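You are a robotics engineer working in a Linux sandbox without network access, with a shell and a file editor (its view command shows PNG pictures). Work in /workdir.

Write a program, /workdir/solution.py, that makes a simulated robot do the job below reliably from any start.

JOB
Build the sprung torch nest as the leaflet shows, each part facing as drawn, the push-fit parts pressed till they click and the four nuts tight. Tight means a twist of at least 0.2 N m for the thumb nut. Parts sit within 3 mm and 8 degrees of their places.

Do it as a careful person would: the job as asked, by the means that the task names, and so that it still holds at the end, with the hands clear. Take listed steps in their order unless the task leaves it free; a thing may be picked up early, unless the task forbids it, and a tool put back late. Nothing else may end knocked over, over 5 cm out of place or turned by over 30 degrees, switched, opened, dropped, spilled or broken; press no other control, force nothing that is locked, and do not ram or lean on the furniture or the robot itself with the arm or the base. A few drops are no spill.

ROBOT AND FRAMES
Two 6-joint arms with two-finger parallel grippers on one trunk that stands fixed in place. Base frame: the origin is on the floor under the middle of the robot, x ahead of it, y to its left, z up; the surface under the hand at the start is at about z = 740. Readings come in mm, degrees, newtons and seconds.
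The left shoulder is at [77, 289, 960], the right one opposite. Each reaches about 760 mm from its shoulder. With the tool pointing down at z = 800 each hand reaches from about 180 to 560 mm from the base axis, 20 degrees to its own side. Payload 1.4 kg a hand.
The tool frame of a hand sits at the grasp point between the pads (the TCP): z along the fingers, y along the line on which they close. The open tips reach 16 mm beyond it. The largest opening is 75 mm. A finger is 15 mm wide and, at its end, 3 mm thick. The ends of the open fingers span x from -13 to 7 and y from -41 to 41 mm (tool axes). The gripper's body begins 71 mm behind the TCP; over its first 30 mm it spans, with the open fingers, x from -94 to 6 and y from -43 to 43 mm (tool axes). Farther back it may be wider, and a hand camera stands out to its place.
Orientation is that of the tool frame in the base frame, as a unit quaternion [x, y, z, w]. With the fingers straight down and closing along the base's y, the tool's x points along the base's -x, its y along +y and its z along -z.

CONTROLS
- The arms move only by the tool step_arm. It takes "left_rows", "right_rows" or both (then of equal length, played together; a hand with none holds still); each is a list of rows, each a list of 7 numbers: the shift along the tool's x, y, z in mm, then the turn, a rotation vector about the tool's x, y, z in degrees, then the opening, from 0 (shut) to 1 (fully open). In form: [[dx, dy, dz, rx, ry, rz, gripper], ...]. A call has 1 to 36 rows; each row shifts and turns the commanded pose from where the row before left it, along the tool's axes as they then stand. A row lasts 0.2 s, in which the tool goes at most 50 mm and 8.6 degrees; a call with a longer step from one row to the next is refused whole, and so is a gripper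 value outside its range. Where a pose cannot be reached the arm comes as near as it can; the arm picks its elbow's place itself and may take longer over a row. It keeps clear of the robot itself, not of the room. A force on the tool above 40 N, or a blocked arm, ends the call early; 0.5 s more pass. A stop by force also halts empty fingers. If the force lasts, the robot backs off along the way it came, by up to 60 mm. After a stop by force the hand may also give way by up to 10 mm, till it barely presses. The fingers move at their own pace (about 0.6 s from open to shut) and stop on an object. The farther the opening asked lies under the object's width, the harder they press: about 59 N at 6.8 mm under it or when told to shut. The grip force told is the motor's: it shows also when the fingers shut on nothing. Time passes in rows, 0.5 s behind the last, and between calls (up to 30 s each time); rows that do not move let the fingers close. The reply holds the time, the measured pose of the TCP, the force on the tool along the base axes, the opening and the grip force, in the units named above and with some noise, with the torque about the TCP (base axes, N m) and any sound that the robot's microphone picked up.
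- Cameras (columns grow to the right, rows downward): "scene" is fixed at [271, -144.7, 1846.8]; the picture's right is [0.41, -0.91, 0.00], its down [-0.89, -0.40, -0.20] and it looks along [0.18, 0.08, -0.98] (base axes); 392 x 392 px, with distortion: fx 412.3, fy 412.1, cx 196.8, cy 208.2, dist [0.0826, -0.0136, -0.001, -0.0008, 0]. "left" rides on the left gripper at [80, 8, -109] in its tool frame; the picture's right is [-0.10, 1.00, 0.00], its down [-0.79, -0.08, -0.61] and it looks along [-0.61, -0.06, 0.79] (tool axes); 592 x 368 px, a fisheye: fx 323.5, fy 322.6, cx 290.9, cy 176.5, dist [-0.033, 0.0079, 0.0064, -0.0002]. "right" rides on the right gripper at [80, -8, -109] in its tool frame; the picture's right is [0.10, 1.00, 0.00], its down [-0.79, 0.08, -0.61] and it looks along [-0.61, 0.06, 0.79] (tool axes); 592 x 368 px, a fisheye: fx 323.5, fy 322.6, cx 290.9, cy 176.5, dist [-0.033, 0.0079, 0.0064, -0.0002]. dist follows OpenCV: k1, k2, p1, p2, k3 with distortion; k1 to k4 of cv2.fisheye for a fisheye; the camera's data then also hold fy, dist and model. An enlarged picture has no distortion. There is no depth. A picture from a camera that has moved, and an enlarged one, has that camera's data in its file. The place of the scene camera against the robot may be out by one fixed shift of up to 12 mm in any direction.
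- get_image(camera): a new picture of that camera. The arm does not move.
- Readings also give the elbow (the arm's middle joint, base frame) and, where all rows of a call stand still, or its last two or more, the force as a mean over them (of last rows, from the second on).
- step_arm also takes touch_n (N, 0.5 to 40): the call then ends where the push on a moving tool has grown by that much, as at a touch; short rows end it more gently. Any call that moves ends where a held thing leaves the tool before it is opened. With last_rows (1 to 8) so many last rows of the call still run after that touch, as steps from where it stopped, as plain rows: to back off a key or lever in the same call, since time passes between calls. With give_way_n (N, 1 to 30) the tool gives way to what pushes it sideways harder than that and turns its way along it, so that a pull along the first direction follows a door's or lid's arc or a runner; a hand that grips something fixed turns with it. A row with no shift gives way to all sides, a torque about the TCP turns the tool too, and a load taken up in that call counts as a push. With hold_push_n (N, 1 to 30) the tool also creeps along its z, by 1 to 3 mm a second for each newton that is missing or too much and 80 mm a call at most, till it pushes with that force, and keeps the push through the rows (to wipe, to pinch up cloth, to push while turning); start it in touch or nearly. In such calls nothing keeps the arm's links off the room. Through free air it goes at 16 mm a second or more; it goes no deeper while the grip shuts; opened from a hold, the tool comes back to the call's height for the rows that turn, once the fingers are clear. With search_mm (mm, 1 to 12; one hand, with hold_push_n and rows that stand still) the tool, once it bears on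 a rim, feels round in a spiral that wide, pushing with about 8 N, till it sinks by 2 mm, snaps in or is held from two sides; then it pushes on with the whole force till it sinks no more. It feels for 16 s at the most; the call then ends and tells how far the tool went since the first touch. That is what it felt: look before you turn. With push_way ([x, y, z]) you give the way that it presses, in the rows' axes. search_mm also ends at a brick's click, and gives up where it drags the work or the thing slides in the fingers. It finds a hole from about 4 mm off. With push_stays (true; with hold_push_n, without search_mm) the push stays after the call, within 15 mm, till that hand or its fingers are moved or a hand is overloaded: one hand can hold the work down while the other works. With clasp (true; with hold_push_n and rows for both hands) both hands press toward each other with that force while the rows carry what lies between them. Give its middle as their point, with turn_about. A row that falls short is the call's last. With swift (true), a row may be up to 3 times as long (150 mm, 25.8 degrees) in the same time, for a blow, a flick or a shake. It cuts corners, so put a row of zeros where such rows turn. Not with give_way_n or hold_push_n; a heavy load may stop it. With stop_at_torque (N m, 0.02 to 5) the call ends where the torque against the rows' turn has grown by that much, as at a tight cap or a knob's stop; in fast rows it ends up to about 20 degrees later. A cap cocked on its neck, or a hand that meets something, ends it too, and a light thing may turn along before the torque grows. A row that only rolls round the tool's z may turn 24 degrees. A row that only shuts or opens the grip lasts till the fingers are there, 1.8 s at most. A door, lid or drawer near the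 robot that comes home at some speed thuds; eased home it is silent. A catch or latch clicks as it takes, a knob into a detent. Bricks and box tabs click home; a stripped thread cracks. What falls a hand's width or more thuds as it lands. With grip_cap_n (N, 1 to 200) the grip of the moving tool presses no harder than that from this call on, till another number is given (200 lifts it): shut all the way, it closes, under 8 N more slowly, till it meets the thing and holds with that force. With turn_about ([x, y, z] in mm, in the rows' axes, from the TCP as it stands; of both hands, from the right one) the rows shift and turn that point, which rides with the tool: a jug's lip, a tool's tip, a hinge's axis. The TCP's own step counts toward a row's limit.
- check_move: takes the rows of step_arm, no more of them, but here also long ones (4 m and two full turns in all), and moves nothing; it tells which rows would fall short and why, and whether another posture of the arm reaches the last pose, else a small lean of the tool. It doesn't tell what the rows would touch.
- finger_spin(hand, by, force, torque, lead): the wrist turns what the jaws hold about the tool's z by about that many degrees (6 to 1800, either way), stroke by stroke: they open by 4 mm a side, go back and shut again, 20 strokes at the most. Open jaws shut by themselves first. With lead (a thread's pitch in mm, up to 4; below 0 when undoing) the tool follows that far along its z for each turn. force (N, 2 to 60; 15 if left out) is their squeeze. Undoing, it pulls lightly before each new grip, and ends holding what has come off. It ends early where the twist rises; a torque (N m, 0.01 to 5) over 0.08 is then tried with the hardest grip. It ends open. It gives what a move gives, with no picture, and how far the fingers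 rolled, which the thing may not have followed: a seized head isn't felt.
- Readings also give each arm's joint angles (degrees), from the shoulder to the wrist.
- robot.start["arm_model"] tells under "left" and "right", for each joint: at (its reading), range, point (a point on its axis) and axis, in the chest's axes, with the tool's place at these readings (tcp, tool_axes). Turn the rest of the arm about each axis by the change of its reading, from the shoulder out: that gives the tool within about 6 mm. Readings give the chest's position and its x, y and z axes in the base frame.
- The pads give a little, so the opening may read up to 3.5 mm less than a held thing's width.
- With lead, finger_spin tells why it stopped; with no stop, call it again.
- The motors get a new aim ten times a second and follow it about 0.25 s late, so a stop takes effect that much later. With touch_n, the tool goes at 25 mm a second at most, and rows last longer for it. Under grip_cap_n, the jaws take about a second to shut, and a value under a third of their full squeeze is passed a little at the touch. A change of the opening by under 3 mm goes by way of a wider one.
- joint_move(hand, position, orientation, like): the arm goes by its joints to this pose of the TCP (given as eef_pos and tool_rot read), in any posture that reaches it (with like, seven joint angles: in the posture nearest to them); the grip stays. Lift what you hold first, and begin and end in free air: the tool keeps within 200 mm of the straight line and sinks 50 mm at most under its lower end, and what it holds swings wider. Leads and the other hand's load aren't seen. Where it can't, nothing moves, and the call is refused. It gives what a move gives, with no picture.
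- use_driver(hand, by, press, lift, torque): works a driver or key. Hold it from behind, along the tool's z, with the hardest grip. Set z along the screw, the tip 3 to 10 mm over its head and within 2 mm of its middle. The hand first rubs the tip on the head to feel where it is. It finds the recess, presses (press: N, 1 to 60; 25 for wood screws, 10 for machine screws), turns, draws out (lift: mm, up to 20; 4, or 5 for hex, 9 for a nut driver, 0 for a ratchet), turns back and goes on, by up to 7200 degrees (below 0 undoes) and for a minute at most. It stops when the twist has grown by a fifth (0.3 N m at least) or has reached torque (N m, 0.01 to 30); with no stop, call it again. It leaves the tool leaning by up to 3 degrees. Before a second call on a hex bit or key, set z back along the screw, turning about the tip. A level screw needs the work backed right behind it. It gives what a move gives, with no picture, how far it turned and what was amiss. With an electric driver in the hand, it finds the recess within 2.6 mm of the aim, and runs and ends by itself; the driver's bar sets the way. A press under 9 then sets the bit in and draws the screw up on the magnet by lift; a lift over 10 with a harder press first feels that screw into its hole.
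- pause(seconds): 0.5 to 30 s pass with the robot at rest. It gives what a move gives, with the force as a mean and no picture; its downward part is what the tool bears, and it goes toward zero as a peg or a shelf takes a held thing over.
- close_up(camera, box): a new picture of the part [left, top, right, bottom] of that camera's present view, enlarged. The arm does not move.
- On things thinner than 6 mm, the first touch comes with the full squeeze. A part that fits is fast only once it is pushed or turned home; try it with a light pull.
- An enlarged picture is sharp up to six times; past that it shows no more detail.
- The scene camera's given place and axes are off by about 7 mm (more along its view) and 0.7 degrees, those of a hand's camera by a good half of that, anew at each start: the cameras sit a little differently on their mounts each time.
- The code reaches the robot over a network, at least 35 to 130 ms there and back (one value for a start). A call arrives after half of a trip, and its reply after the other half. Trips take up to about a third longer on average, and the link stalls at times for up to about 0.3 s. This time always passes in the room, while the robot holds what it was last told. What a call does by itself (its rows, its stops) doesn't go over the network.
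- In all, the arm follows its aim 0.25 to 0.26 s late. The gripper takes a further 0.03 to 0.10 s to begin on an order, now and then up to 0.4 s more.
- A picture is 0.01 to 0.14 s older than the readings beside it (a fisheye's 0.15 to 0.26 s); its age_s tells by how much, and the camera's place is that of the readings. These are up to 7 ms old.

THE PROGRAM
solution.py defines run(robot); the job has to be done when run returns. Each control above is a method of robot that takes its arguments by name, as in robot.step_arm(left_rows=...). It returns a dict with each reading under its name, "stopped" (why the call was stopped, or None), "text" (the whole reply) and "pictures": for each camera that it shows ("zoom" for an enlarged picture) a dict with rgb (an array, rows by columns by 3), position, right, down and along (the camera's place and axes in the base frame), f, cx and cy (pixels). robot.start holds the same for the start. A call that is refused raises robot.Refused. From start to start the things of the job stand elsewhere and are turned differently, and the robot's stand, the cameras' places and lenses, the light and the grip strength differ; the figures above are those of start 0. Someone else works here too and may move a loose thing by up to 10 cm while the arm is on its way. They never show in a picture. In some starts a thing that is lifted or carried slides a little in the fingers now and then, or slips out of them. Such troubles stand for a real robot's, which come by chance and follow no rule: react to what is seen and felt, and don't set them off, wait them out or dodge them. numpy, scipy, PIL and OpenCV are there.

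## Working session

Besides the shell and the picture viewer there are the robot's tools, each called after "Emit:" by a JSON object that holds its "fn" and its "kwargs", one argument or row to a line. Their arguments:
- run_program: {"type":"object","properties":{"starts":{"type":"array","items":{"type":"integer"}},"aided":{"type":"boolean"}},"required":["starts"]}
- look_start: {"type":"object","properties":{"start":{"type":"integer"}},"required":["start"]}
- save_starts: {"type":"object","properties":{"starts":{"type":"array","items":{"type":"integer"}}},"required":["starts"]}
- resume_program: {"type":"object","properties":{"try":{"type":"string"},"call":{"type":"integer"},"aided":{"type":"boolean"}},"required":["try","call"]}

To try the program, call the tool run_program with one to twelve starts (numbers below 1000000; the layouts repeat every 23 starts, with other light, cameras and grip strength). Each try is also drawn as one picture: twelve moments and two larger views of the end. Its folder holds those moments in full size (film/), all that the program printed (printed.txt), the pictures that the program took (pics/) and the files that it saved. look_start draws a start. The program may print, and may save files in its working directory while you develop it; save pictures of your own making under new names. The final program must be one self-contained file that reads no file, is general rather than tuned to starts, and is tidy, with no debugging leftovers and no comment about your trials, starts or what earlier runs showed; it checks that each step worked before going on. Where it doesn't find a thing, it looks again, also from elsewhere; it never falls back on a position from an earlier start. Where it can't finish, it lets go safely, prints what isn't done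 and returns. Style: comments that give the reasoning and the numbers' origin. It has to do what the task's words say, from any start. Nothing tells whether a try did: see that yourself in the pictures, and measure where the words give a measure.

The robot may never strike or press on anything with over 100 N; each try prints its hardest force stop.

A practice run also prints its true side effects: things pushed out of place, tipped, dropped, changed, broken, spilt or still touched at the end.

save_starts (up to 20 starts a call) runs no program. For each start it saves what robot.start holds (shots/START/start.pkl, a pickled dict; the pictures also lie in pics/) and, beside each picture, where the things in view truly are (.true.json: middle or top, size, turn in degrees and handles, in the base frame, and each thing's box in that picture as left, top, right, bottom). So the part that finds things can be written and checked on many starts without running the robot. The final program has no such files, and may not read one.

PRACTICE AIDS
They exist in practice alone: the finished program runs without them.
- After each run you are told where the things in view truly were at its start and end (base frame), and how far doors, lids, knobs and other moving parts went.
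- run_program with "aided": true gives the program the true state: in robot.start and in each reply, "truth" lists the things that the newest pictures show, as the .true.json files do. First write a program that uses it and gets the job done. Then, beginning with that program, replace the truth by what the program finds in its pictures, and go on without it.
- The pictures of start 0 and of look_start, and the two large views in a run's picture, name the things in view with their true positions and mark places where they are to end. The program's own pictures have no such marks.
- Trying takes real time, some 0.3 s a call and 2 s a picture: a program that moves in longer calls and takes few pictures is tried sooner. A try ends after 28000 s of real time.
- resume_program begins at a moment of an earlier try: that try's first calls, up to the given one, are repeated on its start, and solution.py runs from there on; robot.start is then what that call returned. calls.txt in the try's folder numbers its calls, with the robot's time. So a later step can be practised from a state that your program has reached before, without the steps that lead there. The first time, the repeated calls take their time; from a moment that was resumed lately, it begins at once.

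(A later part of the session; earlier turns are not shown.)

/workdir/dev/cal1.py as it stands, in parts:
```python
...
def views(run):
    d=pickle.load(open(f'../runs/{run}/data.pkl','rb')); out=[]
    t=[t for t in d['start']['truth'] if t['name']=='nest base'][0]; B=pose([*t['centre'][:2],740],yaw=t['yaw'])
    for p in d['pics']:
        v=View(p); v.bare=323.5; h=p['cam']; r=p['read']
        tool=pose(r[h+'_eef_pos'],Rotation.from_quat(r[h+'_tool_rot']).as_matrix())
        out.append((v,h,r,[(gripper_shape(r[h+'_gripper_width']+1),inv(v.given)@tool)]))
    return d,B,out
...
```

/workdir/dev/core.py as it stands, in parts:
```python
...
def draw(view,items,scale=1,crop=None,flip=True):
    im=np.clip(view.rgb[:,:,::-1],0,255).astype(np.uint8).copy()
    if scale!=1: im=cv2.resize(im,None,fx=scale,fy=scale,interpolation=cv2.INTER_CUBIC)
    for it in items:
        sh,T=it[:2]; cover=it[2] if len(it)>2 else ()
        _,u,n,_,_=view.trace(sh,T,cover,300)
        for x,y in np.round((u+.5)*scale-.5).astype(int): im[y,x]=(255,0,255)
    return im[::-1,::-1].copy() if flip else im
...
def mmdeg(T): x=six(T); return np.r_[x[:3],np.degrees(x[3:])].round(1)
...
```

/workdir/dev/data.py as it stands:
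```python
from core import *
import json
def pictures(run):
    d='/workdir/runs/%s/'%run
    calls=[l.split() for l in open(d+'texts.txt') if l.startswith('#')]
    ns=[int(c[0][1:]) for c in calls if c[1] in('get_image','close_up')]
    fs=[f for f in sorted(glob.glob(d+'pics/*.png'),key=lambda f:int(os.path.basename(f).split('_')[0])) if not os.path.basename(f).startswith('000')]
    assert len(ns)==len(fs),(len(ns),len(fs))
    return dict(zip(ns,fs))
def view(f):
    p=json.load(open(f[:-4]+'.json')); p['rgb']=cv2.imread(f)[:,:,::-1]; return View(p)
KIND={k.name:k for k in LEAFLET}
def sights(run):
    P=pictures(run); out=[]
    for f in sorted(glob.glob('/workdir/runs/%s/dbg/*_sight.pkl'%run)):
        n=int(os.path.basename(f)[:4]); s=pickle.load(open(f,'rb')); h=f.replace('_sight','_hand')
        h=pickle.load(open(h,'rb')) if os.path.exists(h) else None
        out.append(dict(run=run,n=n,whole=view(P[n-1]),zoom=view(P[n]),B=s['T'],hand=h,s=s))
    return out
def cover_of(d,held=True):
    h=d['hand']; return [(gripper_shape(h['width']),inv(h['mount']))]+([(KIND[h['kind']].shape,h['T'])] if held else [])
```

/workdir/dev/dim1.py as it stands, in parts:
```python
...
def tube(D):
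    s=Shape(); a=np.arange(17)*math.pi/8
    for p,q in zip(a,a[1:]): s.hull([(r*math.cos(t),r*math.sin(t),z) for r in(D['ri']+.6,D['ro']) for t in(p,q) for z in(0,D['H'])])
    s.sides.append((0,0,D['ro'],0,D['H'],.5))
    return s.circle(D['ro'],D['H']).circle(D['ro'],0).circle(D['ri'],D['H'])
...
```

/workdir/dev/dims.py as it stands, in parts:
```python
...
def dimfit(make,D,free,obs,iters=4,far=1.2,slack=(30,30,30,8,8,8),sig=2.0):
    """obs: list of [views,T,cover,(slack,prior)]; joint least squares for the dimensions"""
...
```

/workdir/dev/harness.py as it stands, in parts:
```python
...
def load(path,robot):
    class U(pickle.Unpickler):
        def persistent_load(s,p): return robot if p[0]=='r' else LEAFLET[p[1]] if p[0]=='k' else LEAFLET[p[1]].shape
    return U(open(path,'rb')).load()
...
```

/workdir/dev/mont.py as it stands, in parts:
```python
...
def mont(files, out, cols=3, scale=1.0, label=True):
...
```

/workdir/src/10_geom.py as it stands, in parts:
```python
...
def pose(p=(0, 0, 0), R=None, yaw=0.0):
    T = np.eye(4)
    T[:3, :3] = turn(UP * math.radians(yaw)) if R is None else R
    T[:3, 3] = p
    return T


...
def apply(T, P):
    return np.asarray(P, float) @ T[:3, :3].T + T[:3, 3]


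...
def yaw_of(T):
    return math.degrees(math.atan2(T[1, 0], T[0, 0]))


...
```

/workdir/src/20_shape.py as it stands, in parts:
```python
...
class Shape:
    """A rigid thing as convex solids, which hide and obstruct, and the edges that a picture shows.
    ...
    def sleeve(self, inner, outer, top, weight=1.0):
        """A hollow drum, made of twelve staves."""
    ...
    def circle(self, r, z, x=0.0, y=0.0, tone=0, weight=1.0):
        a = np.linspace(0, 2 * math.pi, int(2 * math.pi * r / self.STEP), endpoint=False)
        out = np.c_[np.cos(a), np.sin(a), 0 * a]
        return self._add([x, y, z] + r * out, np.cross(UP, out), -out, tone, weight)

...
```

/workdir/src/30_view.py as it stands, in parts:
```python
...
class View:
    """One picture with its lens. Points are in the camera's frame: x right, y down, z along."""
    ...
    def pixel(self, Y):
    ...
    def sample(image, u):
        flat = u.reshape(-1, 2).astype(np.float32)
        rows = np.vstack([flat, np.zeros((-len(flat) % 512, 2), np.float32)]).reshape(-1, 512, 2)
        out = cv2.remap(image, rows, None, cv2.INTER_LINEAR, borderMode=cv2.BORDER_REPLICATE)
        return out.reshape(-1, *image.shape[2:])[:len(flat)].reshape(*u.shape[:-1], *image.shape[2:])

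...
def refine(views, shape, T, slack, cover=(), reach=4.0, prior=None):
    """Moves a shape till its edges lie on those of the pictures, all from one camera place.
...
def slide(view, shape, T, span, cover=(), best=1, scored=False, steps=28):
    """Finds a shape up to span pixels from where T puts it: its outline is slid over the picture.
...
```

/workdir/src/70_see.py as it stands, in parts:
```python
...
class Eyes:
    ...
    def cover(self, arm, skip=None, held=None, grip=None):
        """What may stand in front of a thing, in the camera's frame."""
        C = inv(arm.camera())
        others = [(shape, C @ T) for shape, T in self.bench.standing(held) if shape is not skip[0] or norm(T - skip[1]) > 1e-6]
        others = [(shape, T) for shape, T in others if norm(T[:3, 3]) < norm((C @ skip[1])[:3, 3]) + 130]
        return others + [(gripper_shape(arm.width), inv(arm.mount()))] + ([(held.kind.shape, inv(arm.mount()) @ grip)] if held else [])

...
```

View /workdir/v/a.png

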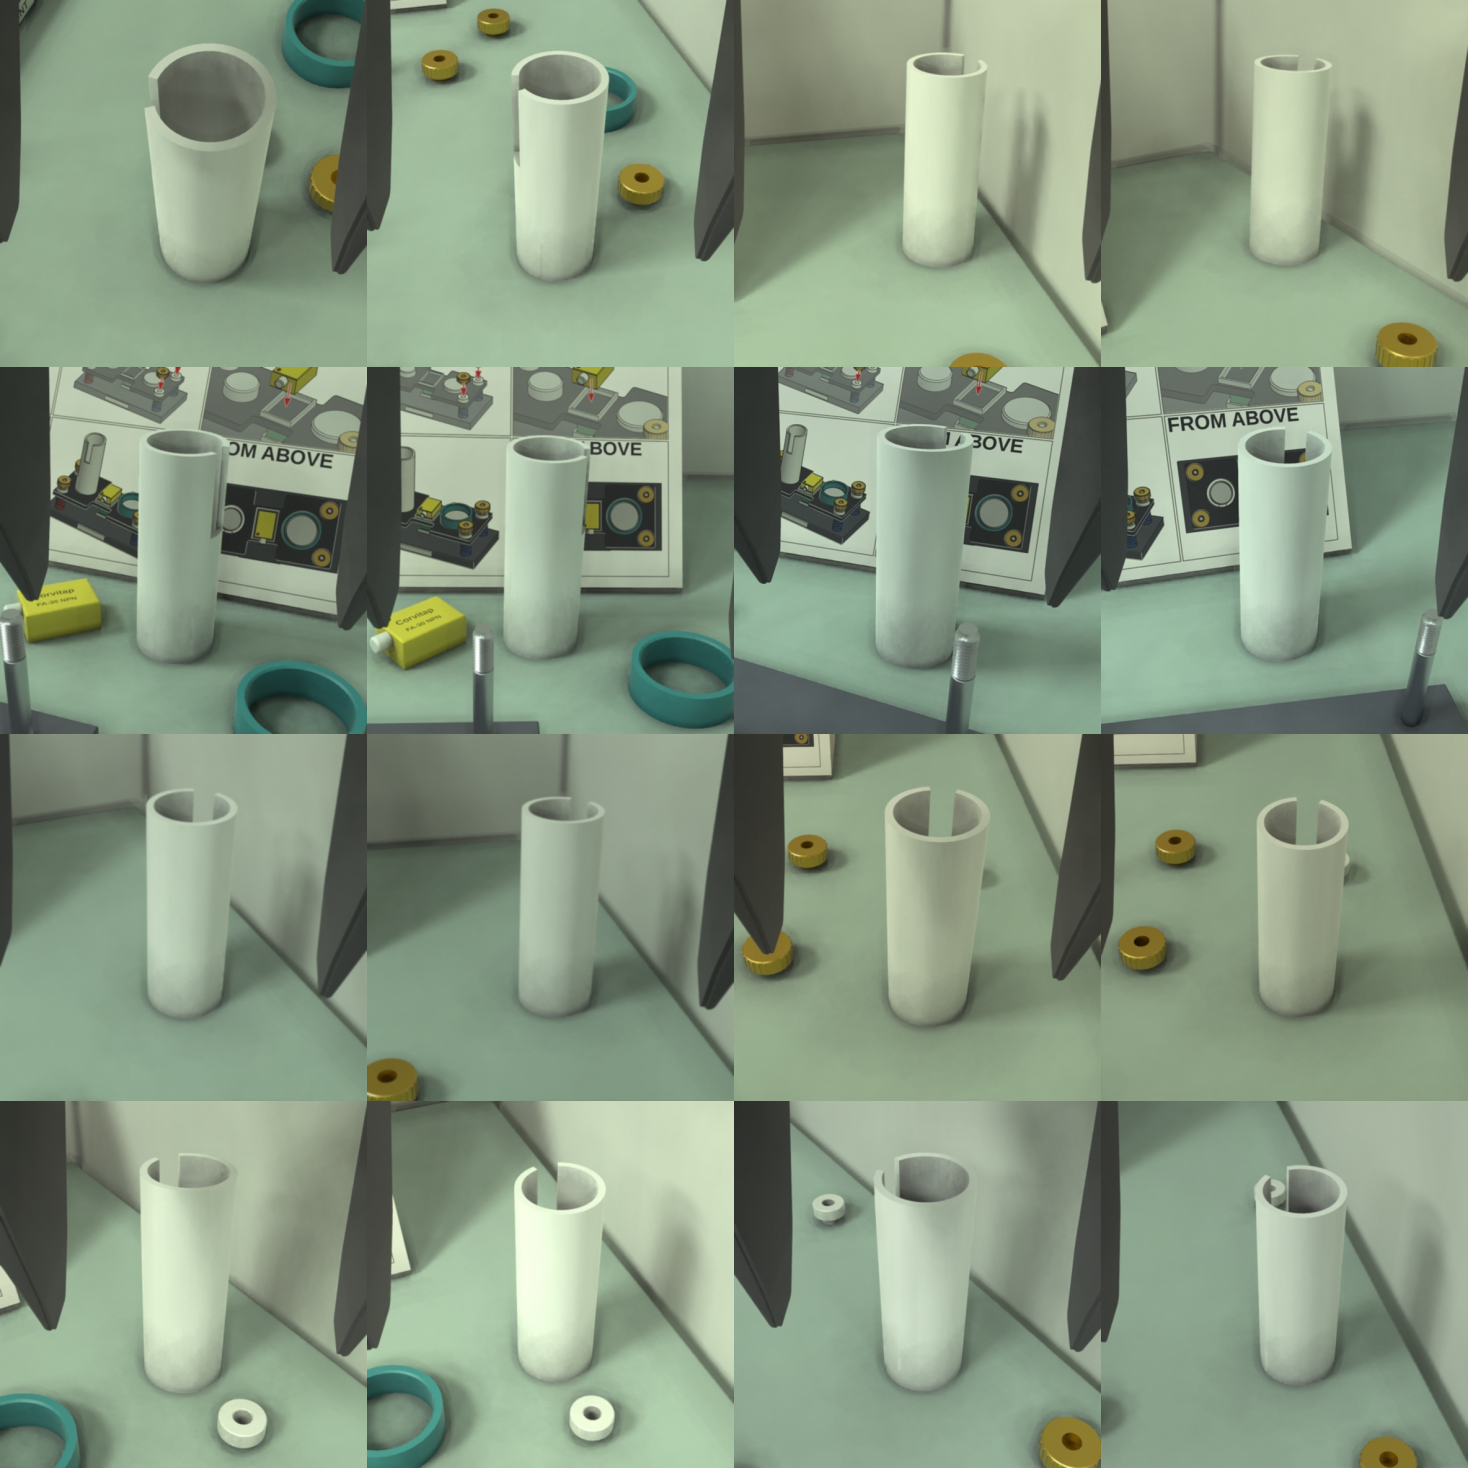

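```bash
cd /workdir/dev; cat > t21.py <<'E'
from data import *
from dims import *
V=[]
for s in (0,1,2,3,4,6,7,9):
    V+=[dict(d,s=s) for d in pickle.load(open('../runs/037_start%d/views.pkl'%s,'rb'))]
print({t['name']:t['size'] for d in V for t in d['truth']})
V=[d for d in V if d['kind']=='tube']
def make(D):
    return Shape().sleeve(16.7,20,D['H'],weight=.5).circle(D['ro'],D['H']).circle(D['rb'],0).circle(D['ri'],D['H'])
D0=dict(H=113,ro=19.9,rb=19.9,ri=16.7); sh=make(D0); obs=[]
for d in V:
    v=d['zoom']; cover=d['cover']; T0=inv(d['C'])@d['T']; fits=[]
    for sc in (.94,1,1.06,1.12):
        T=T0.copy(); T[:3,3]*=sc
        fits+=[refine([v],sh,S,(30,30,6,1,1,.1),cover,4,T0) for S in slide(v,sh,T,80,cover[-1:],2)]
    b=max(fits,key=lambda f:f.share); obs.append([[v,d['top']],b.T,cover,(9,9,9,.7,.7,.1),pose(b.T[:3,3],T0[:3,:3])])
    print(d['s'],round(b.share,2),mmdeg(d['C']@b.T),d['T'][:2,3])
D=dimfit(make,D0,['H','ro','rb','ri'],obs,iters=6,far=1.5); sh=make(D)
print(np.array([(d['C']@o[1])[2,3] for d,o in zip(V,obs)]))
pickle.dump([(d['s'],o[0],o[1],o[2],d['C']) for d,o in zip(V,obs)],open('/tmp/tube.pkl','wb'))
mont([draw(o[0][1],[(sh,o[1],o[2])],1) for o in obs[::2]],'../v/a.png',4,.6)
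E
python3 t21.py
```

```text
{'nest base': [220.0, 104.0, 78.0], 'die spring': [19.0, 19.0, 30.0], 'nest plate': [200.0, 96.0, 21.0], 'guide bush': [22.0, 22.0, 16.0], 'limit switch': [28.0, 14.0, 29.0], 'stop buffer': [18.0, 18.0, 25.0], 'thumb nut': [26.0, 26.0, 15.0]}
0 0.79 [ 438.4 -284.4  745.7   -0.1   -0.5    0. ] [ 432. -276.]
0 0.9 [ 434.7 -281.9  744.7   -0.3    0.3    0. ] [ 432. -276.]
0 0.83 [ 437.2 -284.9  746.3   -0.3   -0.7   -0. ] [ 432. -276.]
1 0.79 [ 761.2 -434.1  744.7   -0.3   -0.1   -0. ] [ 752. -416.]
1 0.76 [ 762.5 -428.5  744.1   -0.1   -0.2   -0. ] [ 752. -416.]
1 0.77 [ 764.6 -434.7  742.2    0.     0.5    0. ] [ 752. -416.]
2 0.8 [ 717.6 -181.8  742.2   -0.     0.1    0. ] [ 724. -180.]
2 0.85 [ 716.5 -178.1  743.    -0.    -0.1   -0. ] [ 724. -180.]
2 0.85 [ 717.4 -185.6  744.5   -0.1    0.    -0. ] [ 724. -180.]
3 0.83 [ 676.7 -205.1  742.1    0.1   -0.1   -0. ] [ 680. -200.]
3 0.84 [ 675.7 -199.8  744.    -0.2   -0.2    0. ] [ 680. -200.]
3 0.84 [ 674.1 -205.8  745.1    0.1   -0.1    0. ] [ 680. -200.]
4 0.71 [ 684.8 -361.3  743.7   -0.2    0.1   -0. ] [ 684. -356.]
4 0.71 [ 681.9 -362.3  742.9   -0.2    0.1   -0. ] [ 684. -356.]
4 0.77 [ 685.2 -366.3  742.4   -0.3    0.2   -0. ] [ 684. -356.]
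6 0.84 [ 488.3 -332.7  742.9   -0.4    0.1   -0. ] [ 488. -324.]
6 0.85 [ 485.4 -332.5  746.1   -0.3   -0.     0. ] [ 488. -324.]
6 0.75 [ 493.5 -321.7  746.6   -0.6    0.4    0. ] [ 488. -324.]
7 0.72 [ 636.3 -459.4  742.6   -0.4   -0.1    0. ] [ 636. -456.]
7 0.85 [ 632.8 -460.2  746.8   -0.4   -0.1    0. ] [ 636. -456.]
7 0.82 [ 632.1 -463.8  743.9   -0.3   -0.     0. ] [ 636. -456.]
9 0.73 [ 584.  -417.4  742.2   -0.4    0.2   -0. ] [ 584. -412.]
9 0.83 [ 579.2 -419.8  744.9   -0.3    0.3    0. ] [ 584. -412.]
9 0.84 [ 583.7 -413.7  746.5   -0.5    0.1   -0. ] [ 584. -412.]
share 0.83 H=111.99(0.06) ro=19.99(0.01) rb=20.00(0.03) ri=16.87(0.01)
[746.47 745.01 748.41 745.37 744.8  743.13 743.01 743.75 745.11 742.92 744.75 745.74 744.44 743.58 743.17 743.48 746.63 746.69 743.4  747.24 744.6  742.87 745.35 746.95]
```

View /workdir/v/a.png

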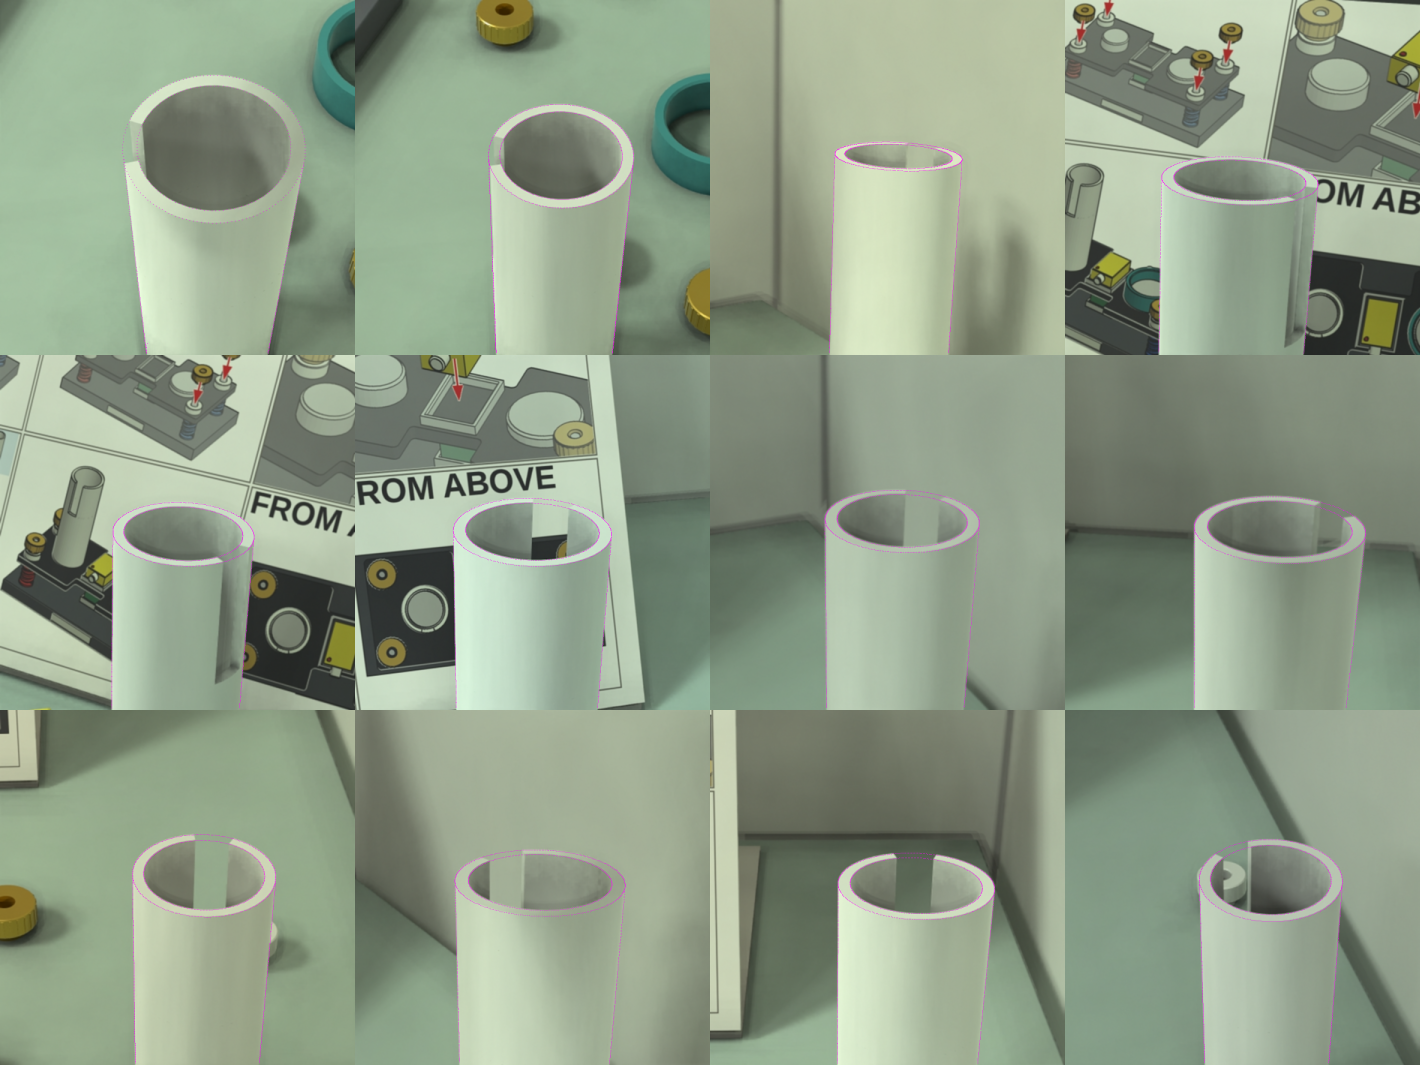

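```bash
cd /workdir/dev; cat > t22.py <<'E'
from data import *
for s in (0,1,2,3,4,6,7,9):
  for d in pickle.load(open('../runs/037_start%d/views.pkl'%s,'rb')):
    if d['kind']=='tube': continue
    kind=KIND[d['kind']]; view=d['zoom']; cover=d['cover']; prior=inv(d['C'])@d['T']; span=32*view.focal[0]/View.BARE; starts=[]
    for yaw in range(0,360,15):
        T=prior@pose(yaw=yaw); starts+=[(S,sc,T) for S,sc in slide(view,kind.shape,T,span,cover[-1:],1,True,18)]
    fits=[refine([view],kind.shape,S,[15,15,8,1,1,10],cover,4,pose(prior[:3,3],T[:3,:3])) for S,_,T in sorted(starts,key=lambda s:-s[1])[:8]]
    b=max(fits,key=lambda f:f.share); o=refine([view],kind.shape,b.T@pose(yaw=180),[15,15,8,1,1,10],cover,2)
    print(s,kind.name,'%.2f %.2f'%(b.share,o.share),mmdeg(d['C']@b.T),[t['centre']+[t['yaw']] for t in d['truth'] if kind.name in t['name']])
E
python3 t22.py
cat > t23.py <<'E'
from data import *
def slot_yaw(view,T):
    a=np.radians(np.arange(360.0)); out=np.c_[np.sin(a),-np.cos(a),0*a]; side=np.cross(UP,out)
    rim=np.mean([View.sample(view.tint,view.pixel(apply(T,r*out+UP*112))) for r in (17.9,18.4,18.9)],0)
    return rim
rows=[]
for s,views,T,cover,C in pickle.load(open('/tmp/tube.pkl','rb')):
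    R=pose(yaw=-yaw_of(C@T)); rim=slot_yaw(views[1],T@R)
    im=np.full((60,720,3),255,np.uint8)
    for c,col in enumerate([(0,0,0),(0,0,255),(255,0,0)]):
        y=rim[:,c]-np.median(rim[:,c]); cv2.polylines(im,[np.c_[np.arange(360)*2,np.clip(22-y*.6,0,59)].astype(np.int32)],False,col)
    cv2.putText(im,str(s),(2,55),0,.5,(0,150,0)); im[-1]=128; im[:,-1]=128; rows.append(im)
cv2.imwrite('../v/a.png',np.hstack([np.vstack(rows[:12]),np.vstack(rows[12:])]))
E
python3 t23.py
```

```text
0 sensor 0.85 0.71 [ 283.4 -155.4  739.8    0.6    1.9  164.4] []
0 limit switch 0.91 0.58 [ 359.9 -169.2  740.9   -0.2   -0.6  149.1] [[364.0, -171.0, 755.0, 149.0]]
1 sensor 0.94 0.77 [ 590.3 -396.3  738.7   -0.4   -0.6  -45.2] []
1 limit switch 0.80 0.61 [455.3 220.3 741.    0.3  -0.2  74. ] [[457.0, 220.0, 755.0, 74.0]]
2 sensor 0.84 0.78 [ 723.8 -111.9  738.3    1.4    0.7 -141. ] []
2 limit switch 0.75 0.52 [ 699.  -322.5  739.8    0.3    0.1  -62.7] [[714.0, -316.0, 755.0, -64.0]]
3 sensor 0.85 0.73 [ 426.2 -135.2  740.8   -0.1   -0.     0.3] []
3 limit switch 0.94 0.71 [285.  -33.9 740.6  -0.4   0.5  88.7] [[285.0, -31.0, 755.0, 89.0]]
4 sensor 0.91 0.66 [493.4 204.7 741.9   1.4   1.   69.1] []
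4 limit switch 0.87 0.70 [ 453.2 -124.3  739.3   -0.6    0.6   57.3] [[448.0, -126.0, 755.0, 58.0]]
6 sensor 0.96 0.83 [690.3 -20.4 740.5  -0.1  -0.3 -45.2] []
6 limit switch 0.93 0.75 [438.6 299.1 739.8  -0.3   0.1  50.9] [[444.0, 297.0, 755.0, 51.0]]
7 sensor 0.85 0.76 [ 532.1 -341.1  738.    -0.2   -0.1  -26.8] []
7 limit switch 0.90 0.71 [ 378.3 -282.3  740.3    0.2    0.1  171.8] [[372.0, -282.0, 755.0, 172.0]]
9 sensor 0.89 0.81 [518.9 143.6 740.1  -0.3  -1.4 -25. ] []
9 limit switch 0.83 0.69 [507.6  20.4 741.3  -0.   -0.2  15.6] [[514.0, 19.0, 755.0, 15.0]]
```

View /workdir/v/a.png

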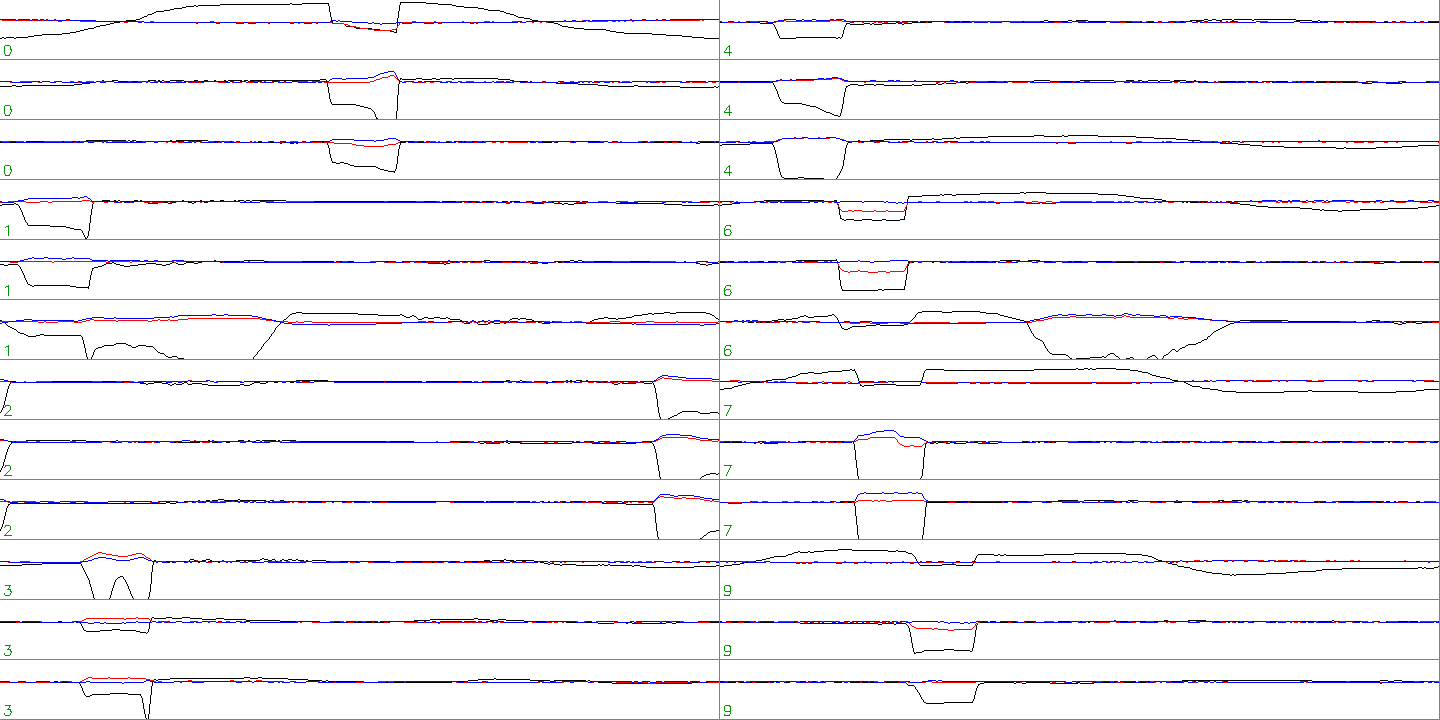

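```bash
cd /workdir/runs; cat */texts.txt | awk '/^#/{c=$2} /^heard/{print c, $0}' | sort | uniq -c | sort -rn | head; cat */texts.txt | grep -h "^stopped" | sed -E 's/[0-9]+(\.[0-9]+)?/N/g' | sort | uniq -c | sort -rn | head; sed -n '/#787 /,/#788/p' 035_start1/texts.txt | cut -c1-150 | head -30; python3 ../dev/lg.py 026_start0 | cut -c1-330 | head -14;  python3 ../dev/lg.py 026_start11 | cut -c1-250 | head
```

```text
     21 step_arm heard: snap
      2 step_arm heard: pop
      7 stopped in row N (right hand): it sank and bears again, or is held from two sides; the commanded pose is now the measured one
      4 stopped in row N (left hand): the arm was blocked; the commanded pose is now the measured one
      3 stopped in row N (right hand): the arm was blocked; the commanded pose is now the measured one
      2 stopped in row N (right hand): the held thing left the tool; the commanded pose is now the measured one
      1 stopped in row N (right hand): the force on the tool passed its limit at N N (the readings are from after the stop); the commanded pose is now the measured one
      1 stopped in row N (right hand): the arm was blocked (hand on something outside); the commanded pose is now the measured one
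      1 stopped in row N (left hand): the held thing left the tool; the commanded pose is now the measured one
#787 step_arm {'right_rows': 1}
time: 1112.4
left_eef_pos: [302.7, 269.1, 990.7]
left_tool_rot: [-0.001, 0.996, -0.009, 0.092]
left_wrist_force: [-0.9, 0.3, 0.5]
left_mean force: [0.18, -0.12, 0.11]
left_moment: [0.02, -0.01, 0.01]
left_gripper_width: 41.8
left_finger_force: 0.1
left_joint angles: [6.2, -6.3, 0.0, 107.2, 68.4, 90.1, 6.3]
left_elbow: [50.8, 301.0, 1224.4]
right_eef_pos: [581.1, -396.8, 758.0]
right_tool_rot: [0.36, 0.839, -0.174, 0.368]
right_wrist_force: [-1.5, -0.1, 0.1]
right_mean force: [-2.18, 0.27, 0.21]
right_moment: [-0.03, -0.05, 0.0]
right_gripper_width: 47.6
right_finger_force: 50.8
right_joint angles: [-3.1, 51.0, 0.0, 94.1, -3.1, 121.9, 32.0]
right_elbow: [283.0, -311.2, 1128.9]
right joints allow a turn about the tool's z of: [80.0, -150.0]
chest position: [0.1, 0.1, 959.9]
chest axes: [[1.0, 0.0, 0.0], [0.0, 1.0, 0.0], [0.0, 0.0, 1.0]]
#788 step_arm {'right_rows': 17}

22 36s stock 18
48 97s stock 19
48 97s limit switch right last (353,-170) h40 t25 (563,-117) h4 t25 | L0.84
50 103s limit switch right [ 375. -150.] (362,-169) h59 t10 (375,-150) h-30 t10 | L0.81 put down [-5.2  2.5 -1.4  0.5  0.8 -0.2]
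60 124s limit switch right last (368,-156) h60 t25 (563,-116) h-16 t25 | L0.88 (1.3,-2.0,c15.4,1°) peck (0.1,0.1,c-6.0,2°)♪snap (-0.1,0.0,c-6.3,1°)♪snap SEATED
80 163s stop buffer right last (556,6) h30 t30 (513,-104) h25 t30 | L0.99 (-0.5,1.2,c11.6,1°) peck (-0.3,0.0,c-11.5,1°)♪snap (-0.4,-0.0,c-11.6,1°)♪snap SEATED
98 195s stop buffer right last (345,48) h50 t30 (613,-131) h15 t30 | L0.96 (2.8,1.5,c14.3,1°) peck (0.4,0.8,c-1.4,1°) harder (0.3,0.8,c-12.4,0°)♪snap (0.3,0.7,c-12.3,0°)♪snap SEATED
119 231s red spring right last (489,34) h40 t25 (472,-128) h25 t25 | L0.89 (0.1,1.2,c13.1,1°) peck (-1.5,-0.8,c-15.1,2°) down-0.6 (-1.1,-0.8,c-59.8,1°) SEATED
140 271s red spring left last (439,249) h80 t40 (487,-56) h-35 t40 | L0.87 (-1.0,-1.3,c11.0,1°) peck (-0.3,-1.3,c-17.9,1°) down0.4 s0.51/1.3 (-0.3,-0.3,c-59.6,0°) SEATED
160 313s blue spring right last (424,28) h40 t35 (635,-173) h15 t35 | L0.87 (-0.3,1.0,c10.8,1°) peck (-1.7,-1.4,c-18.1,2°) down-0.6 (-0.5,-0.4,c-59.9,0°) SEATED
180 352s blue spring left [425. 150.] (424,176) h-20 t10 (425,150) h-20 t10 | L0.86 put down [-3.9  3.8 -0.5  0.5  0.8  0. ]
191 372s blue spring right last (419,147) h70 t40 (652,-108) h15 t40 | L0.88 (1.2,-0.4,c12.3,1°) peck (-0.4,-1.2,c-19.1,2°) down-0.9 (-0.5,-0.2,c-60.1,0°) SEATED
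211 411s plate left [375. 100.] (644,127) h-7 t40 (370,104) h-40 t40 | L0.16

22 37s stock 19
22 37s limit switch left last (523,122) h-20 t35 (544,-48) h-37 t35 | L0.79
25 61s limit switch left last (537,123) h-100 t35 (543,-51) h-7 t35 | L0.72 (-1.2,-1.4,c13.0,0°) peck (0.2,1.1,c-2.0,0°) harder (-0.2,0.9,c-6.5,1°) down1.6 P7:0.3 P11:-1.2 P15:-2.6 P19:-4.0 (-0.2,1.1,c-6.4,1°) SEATED
52 112s stop buffer right last (424,53) h40 t30 (552,-3) h33 t30 | L0.99 (0.0,0.9,c10.5,0°) peck (-0.3,-0.1,c-11.5,1°)♪snap (-0.4,-0.2,c-11.4,1°)♪snap SEATED
71 149s stop buffer right last (318,-15) h50 t25 (540,-104) h23 t25 | L0.97 (-2.3,0.4,c13.3,1°) peck (0.1,0.4,c-12.2,1°)♪snap (0.1,0.5,c-12.1,1°)♪snap SEATED
89 182s red spring right last (434,-209) h10 t35 (521,35) h33 t35 | L0.87 (-3.1,-0.3,c12.4,0°) peck (-1.3,-0.2,c-19.7,2°) down-0.2 (0.3,0.1,c-59.7,0°) SEATED
108 219s red spring right last (537,-229) h10 t40 (588,27) h23 t40 | L0.88 (0.4,0.6,c10.4,0°) peck (-2.4,-0.7,c-18.8,2°) down-0.4 (-1.1,-0.4,c-59.9,1°) SEATED
129 258s blue spring left last (402,225) h30 t40 (501,-127) h-47 t40 | L0.87 (-5.0,-0.3,c12.0,1°) peck (-1.4,-0.7,c-19.5,1°) down0.5 (0.0,0.3,c-60.1,1°) SEATED
149 298s blue spring left last (586,305) h50 t50 (568,-134) h-57 t50 | L0.86 (-2.8,-0.3,c12.6,1°) peck (-0.9,-1.3,c-22.7,1°) down-1.1 (-0.1,-0.1,c-60.3,1°) SEATED
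```

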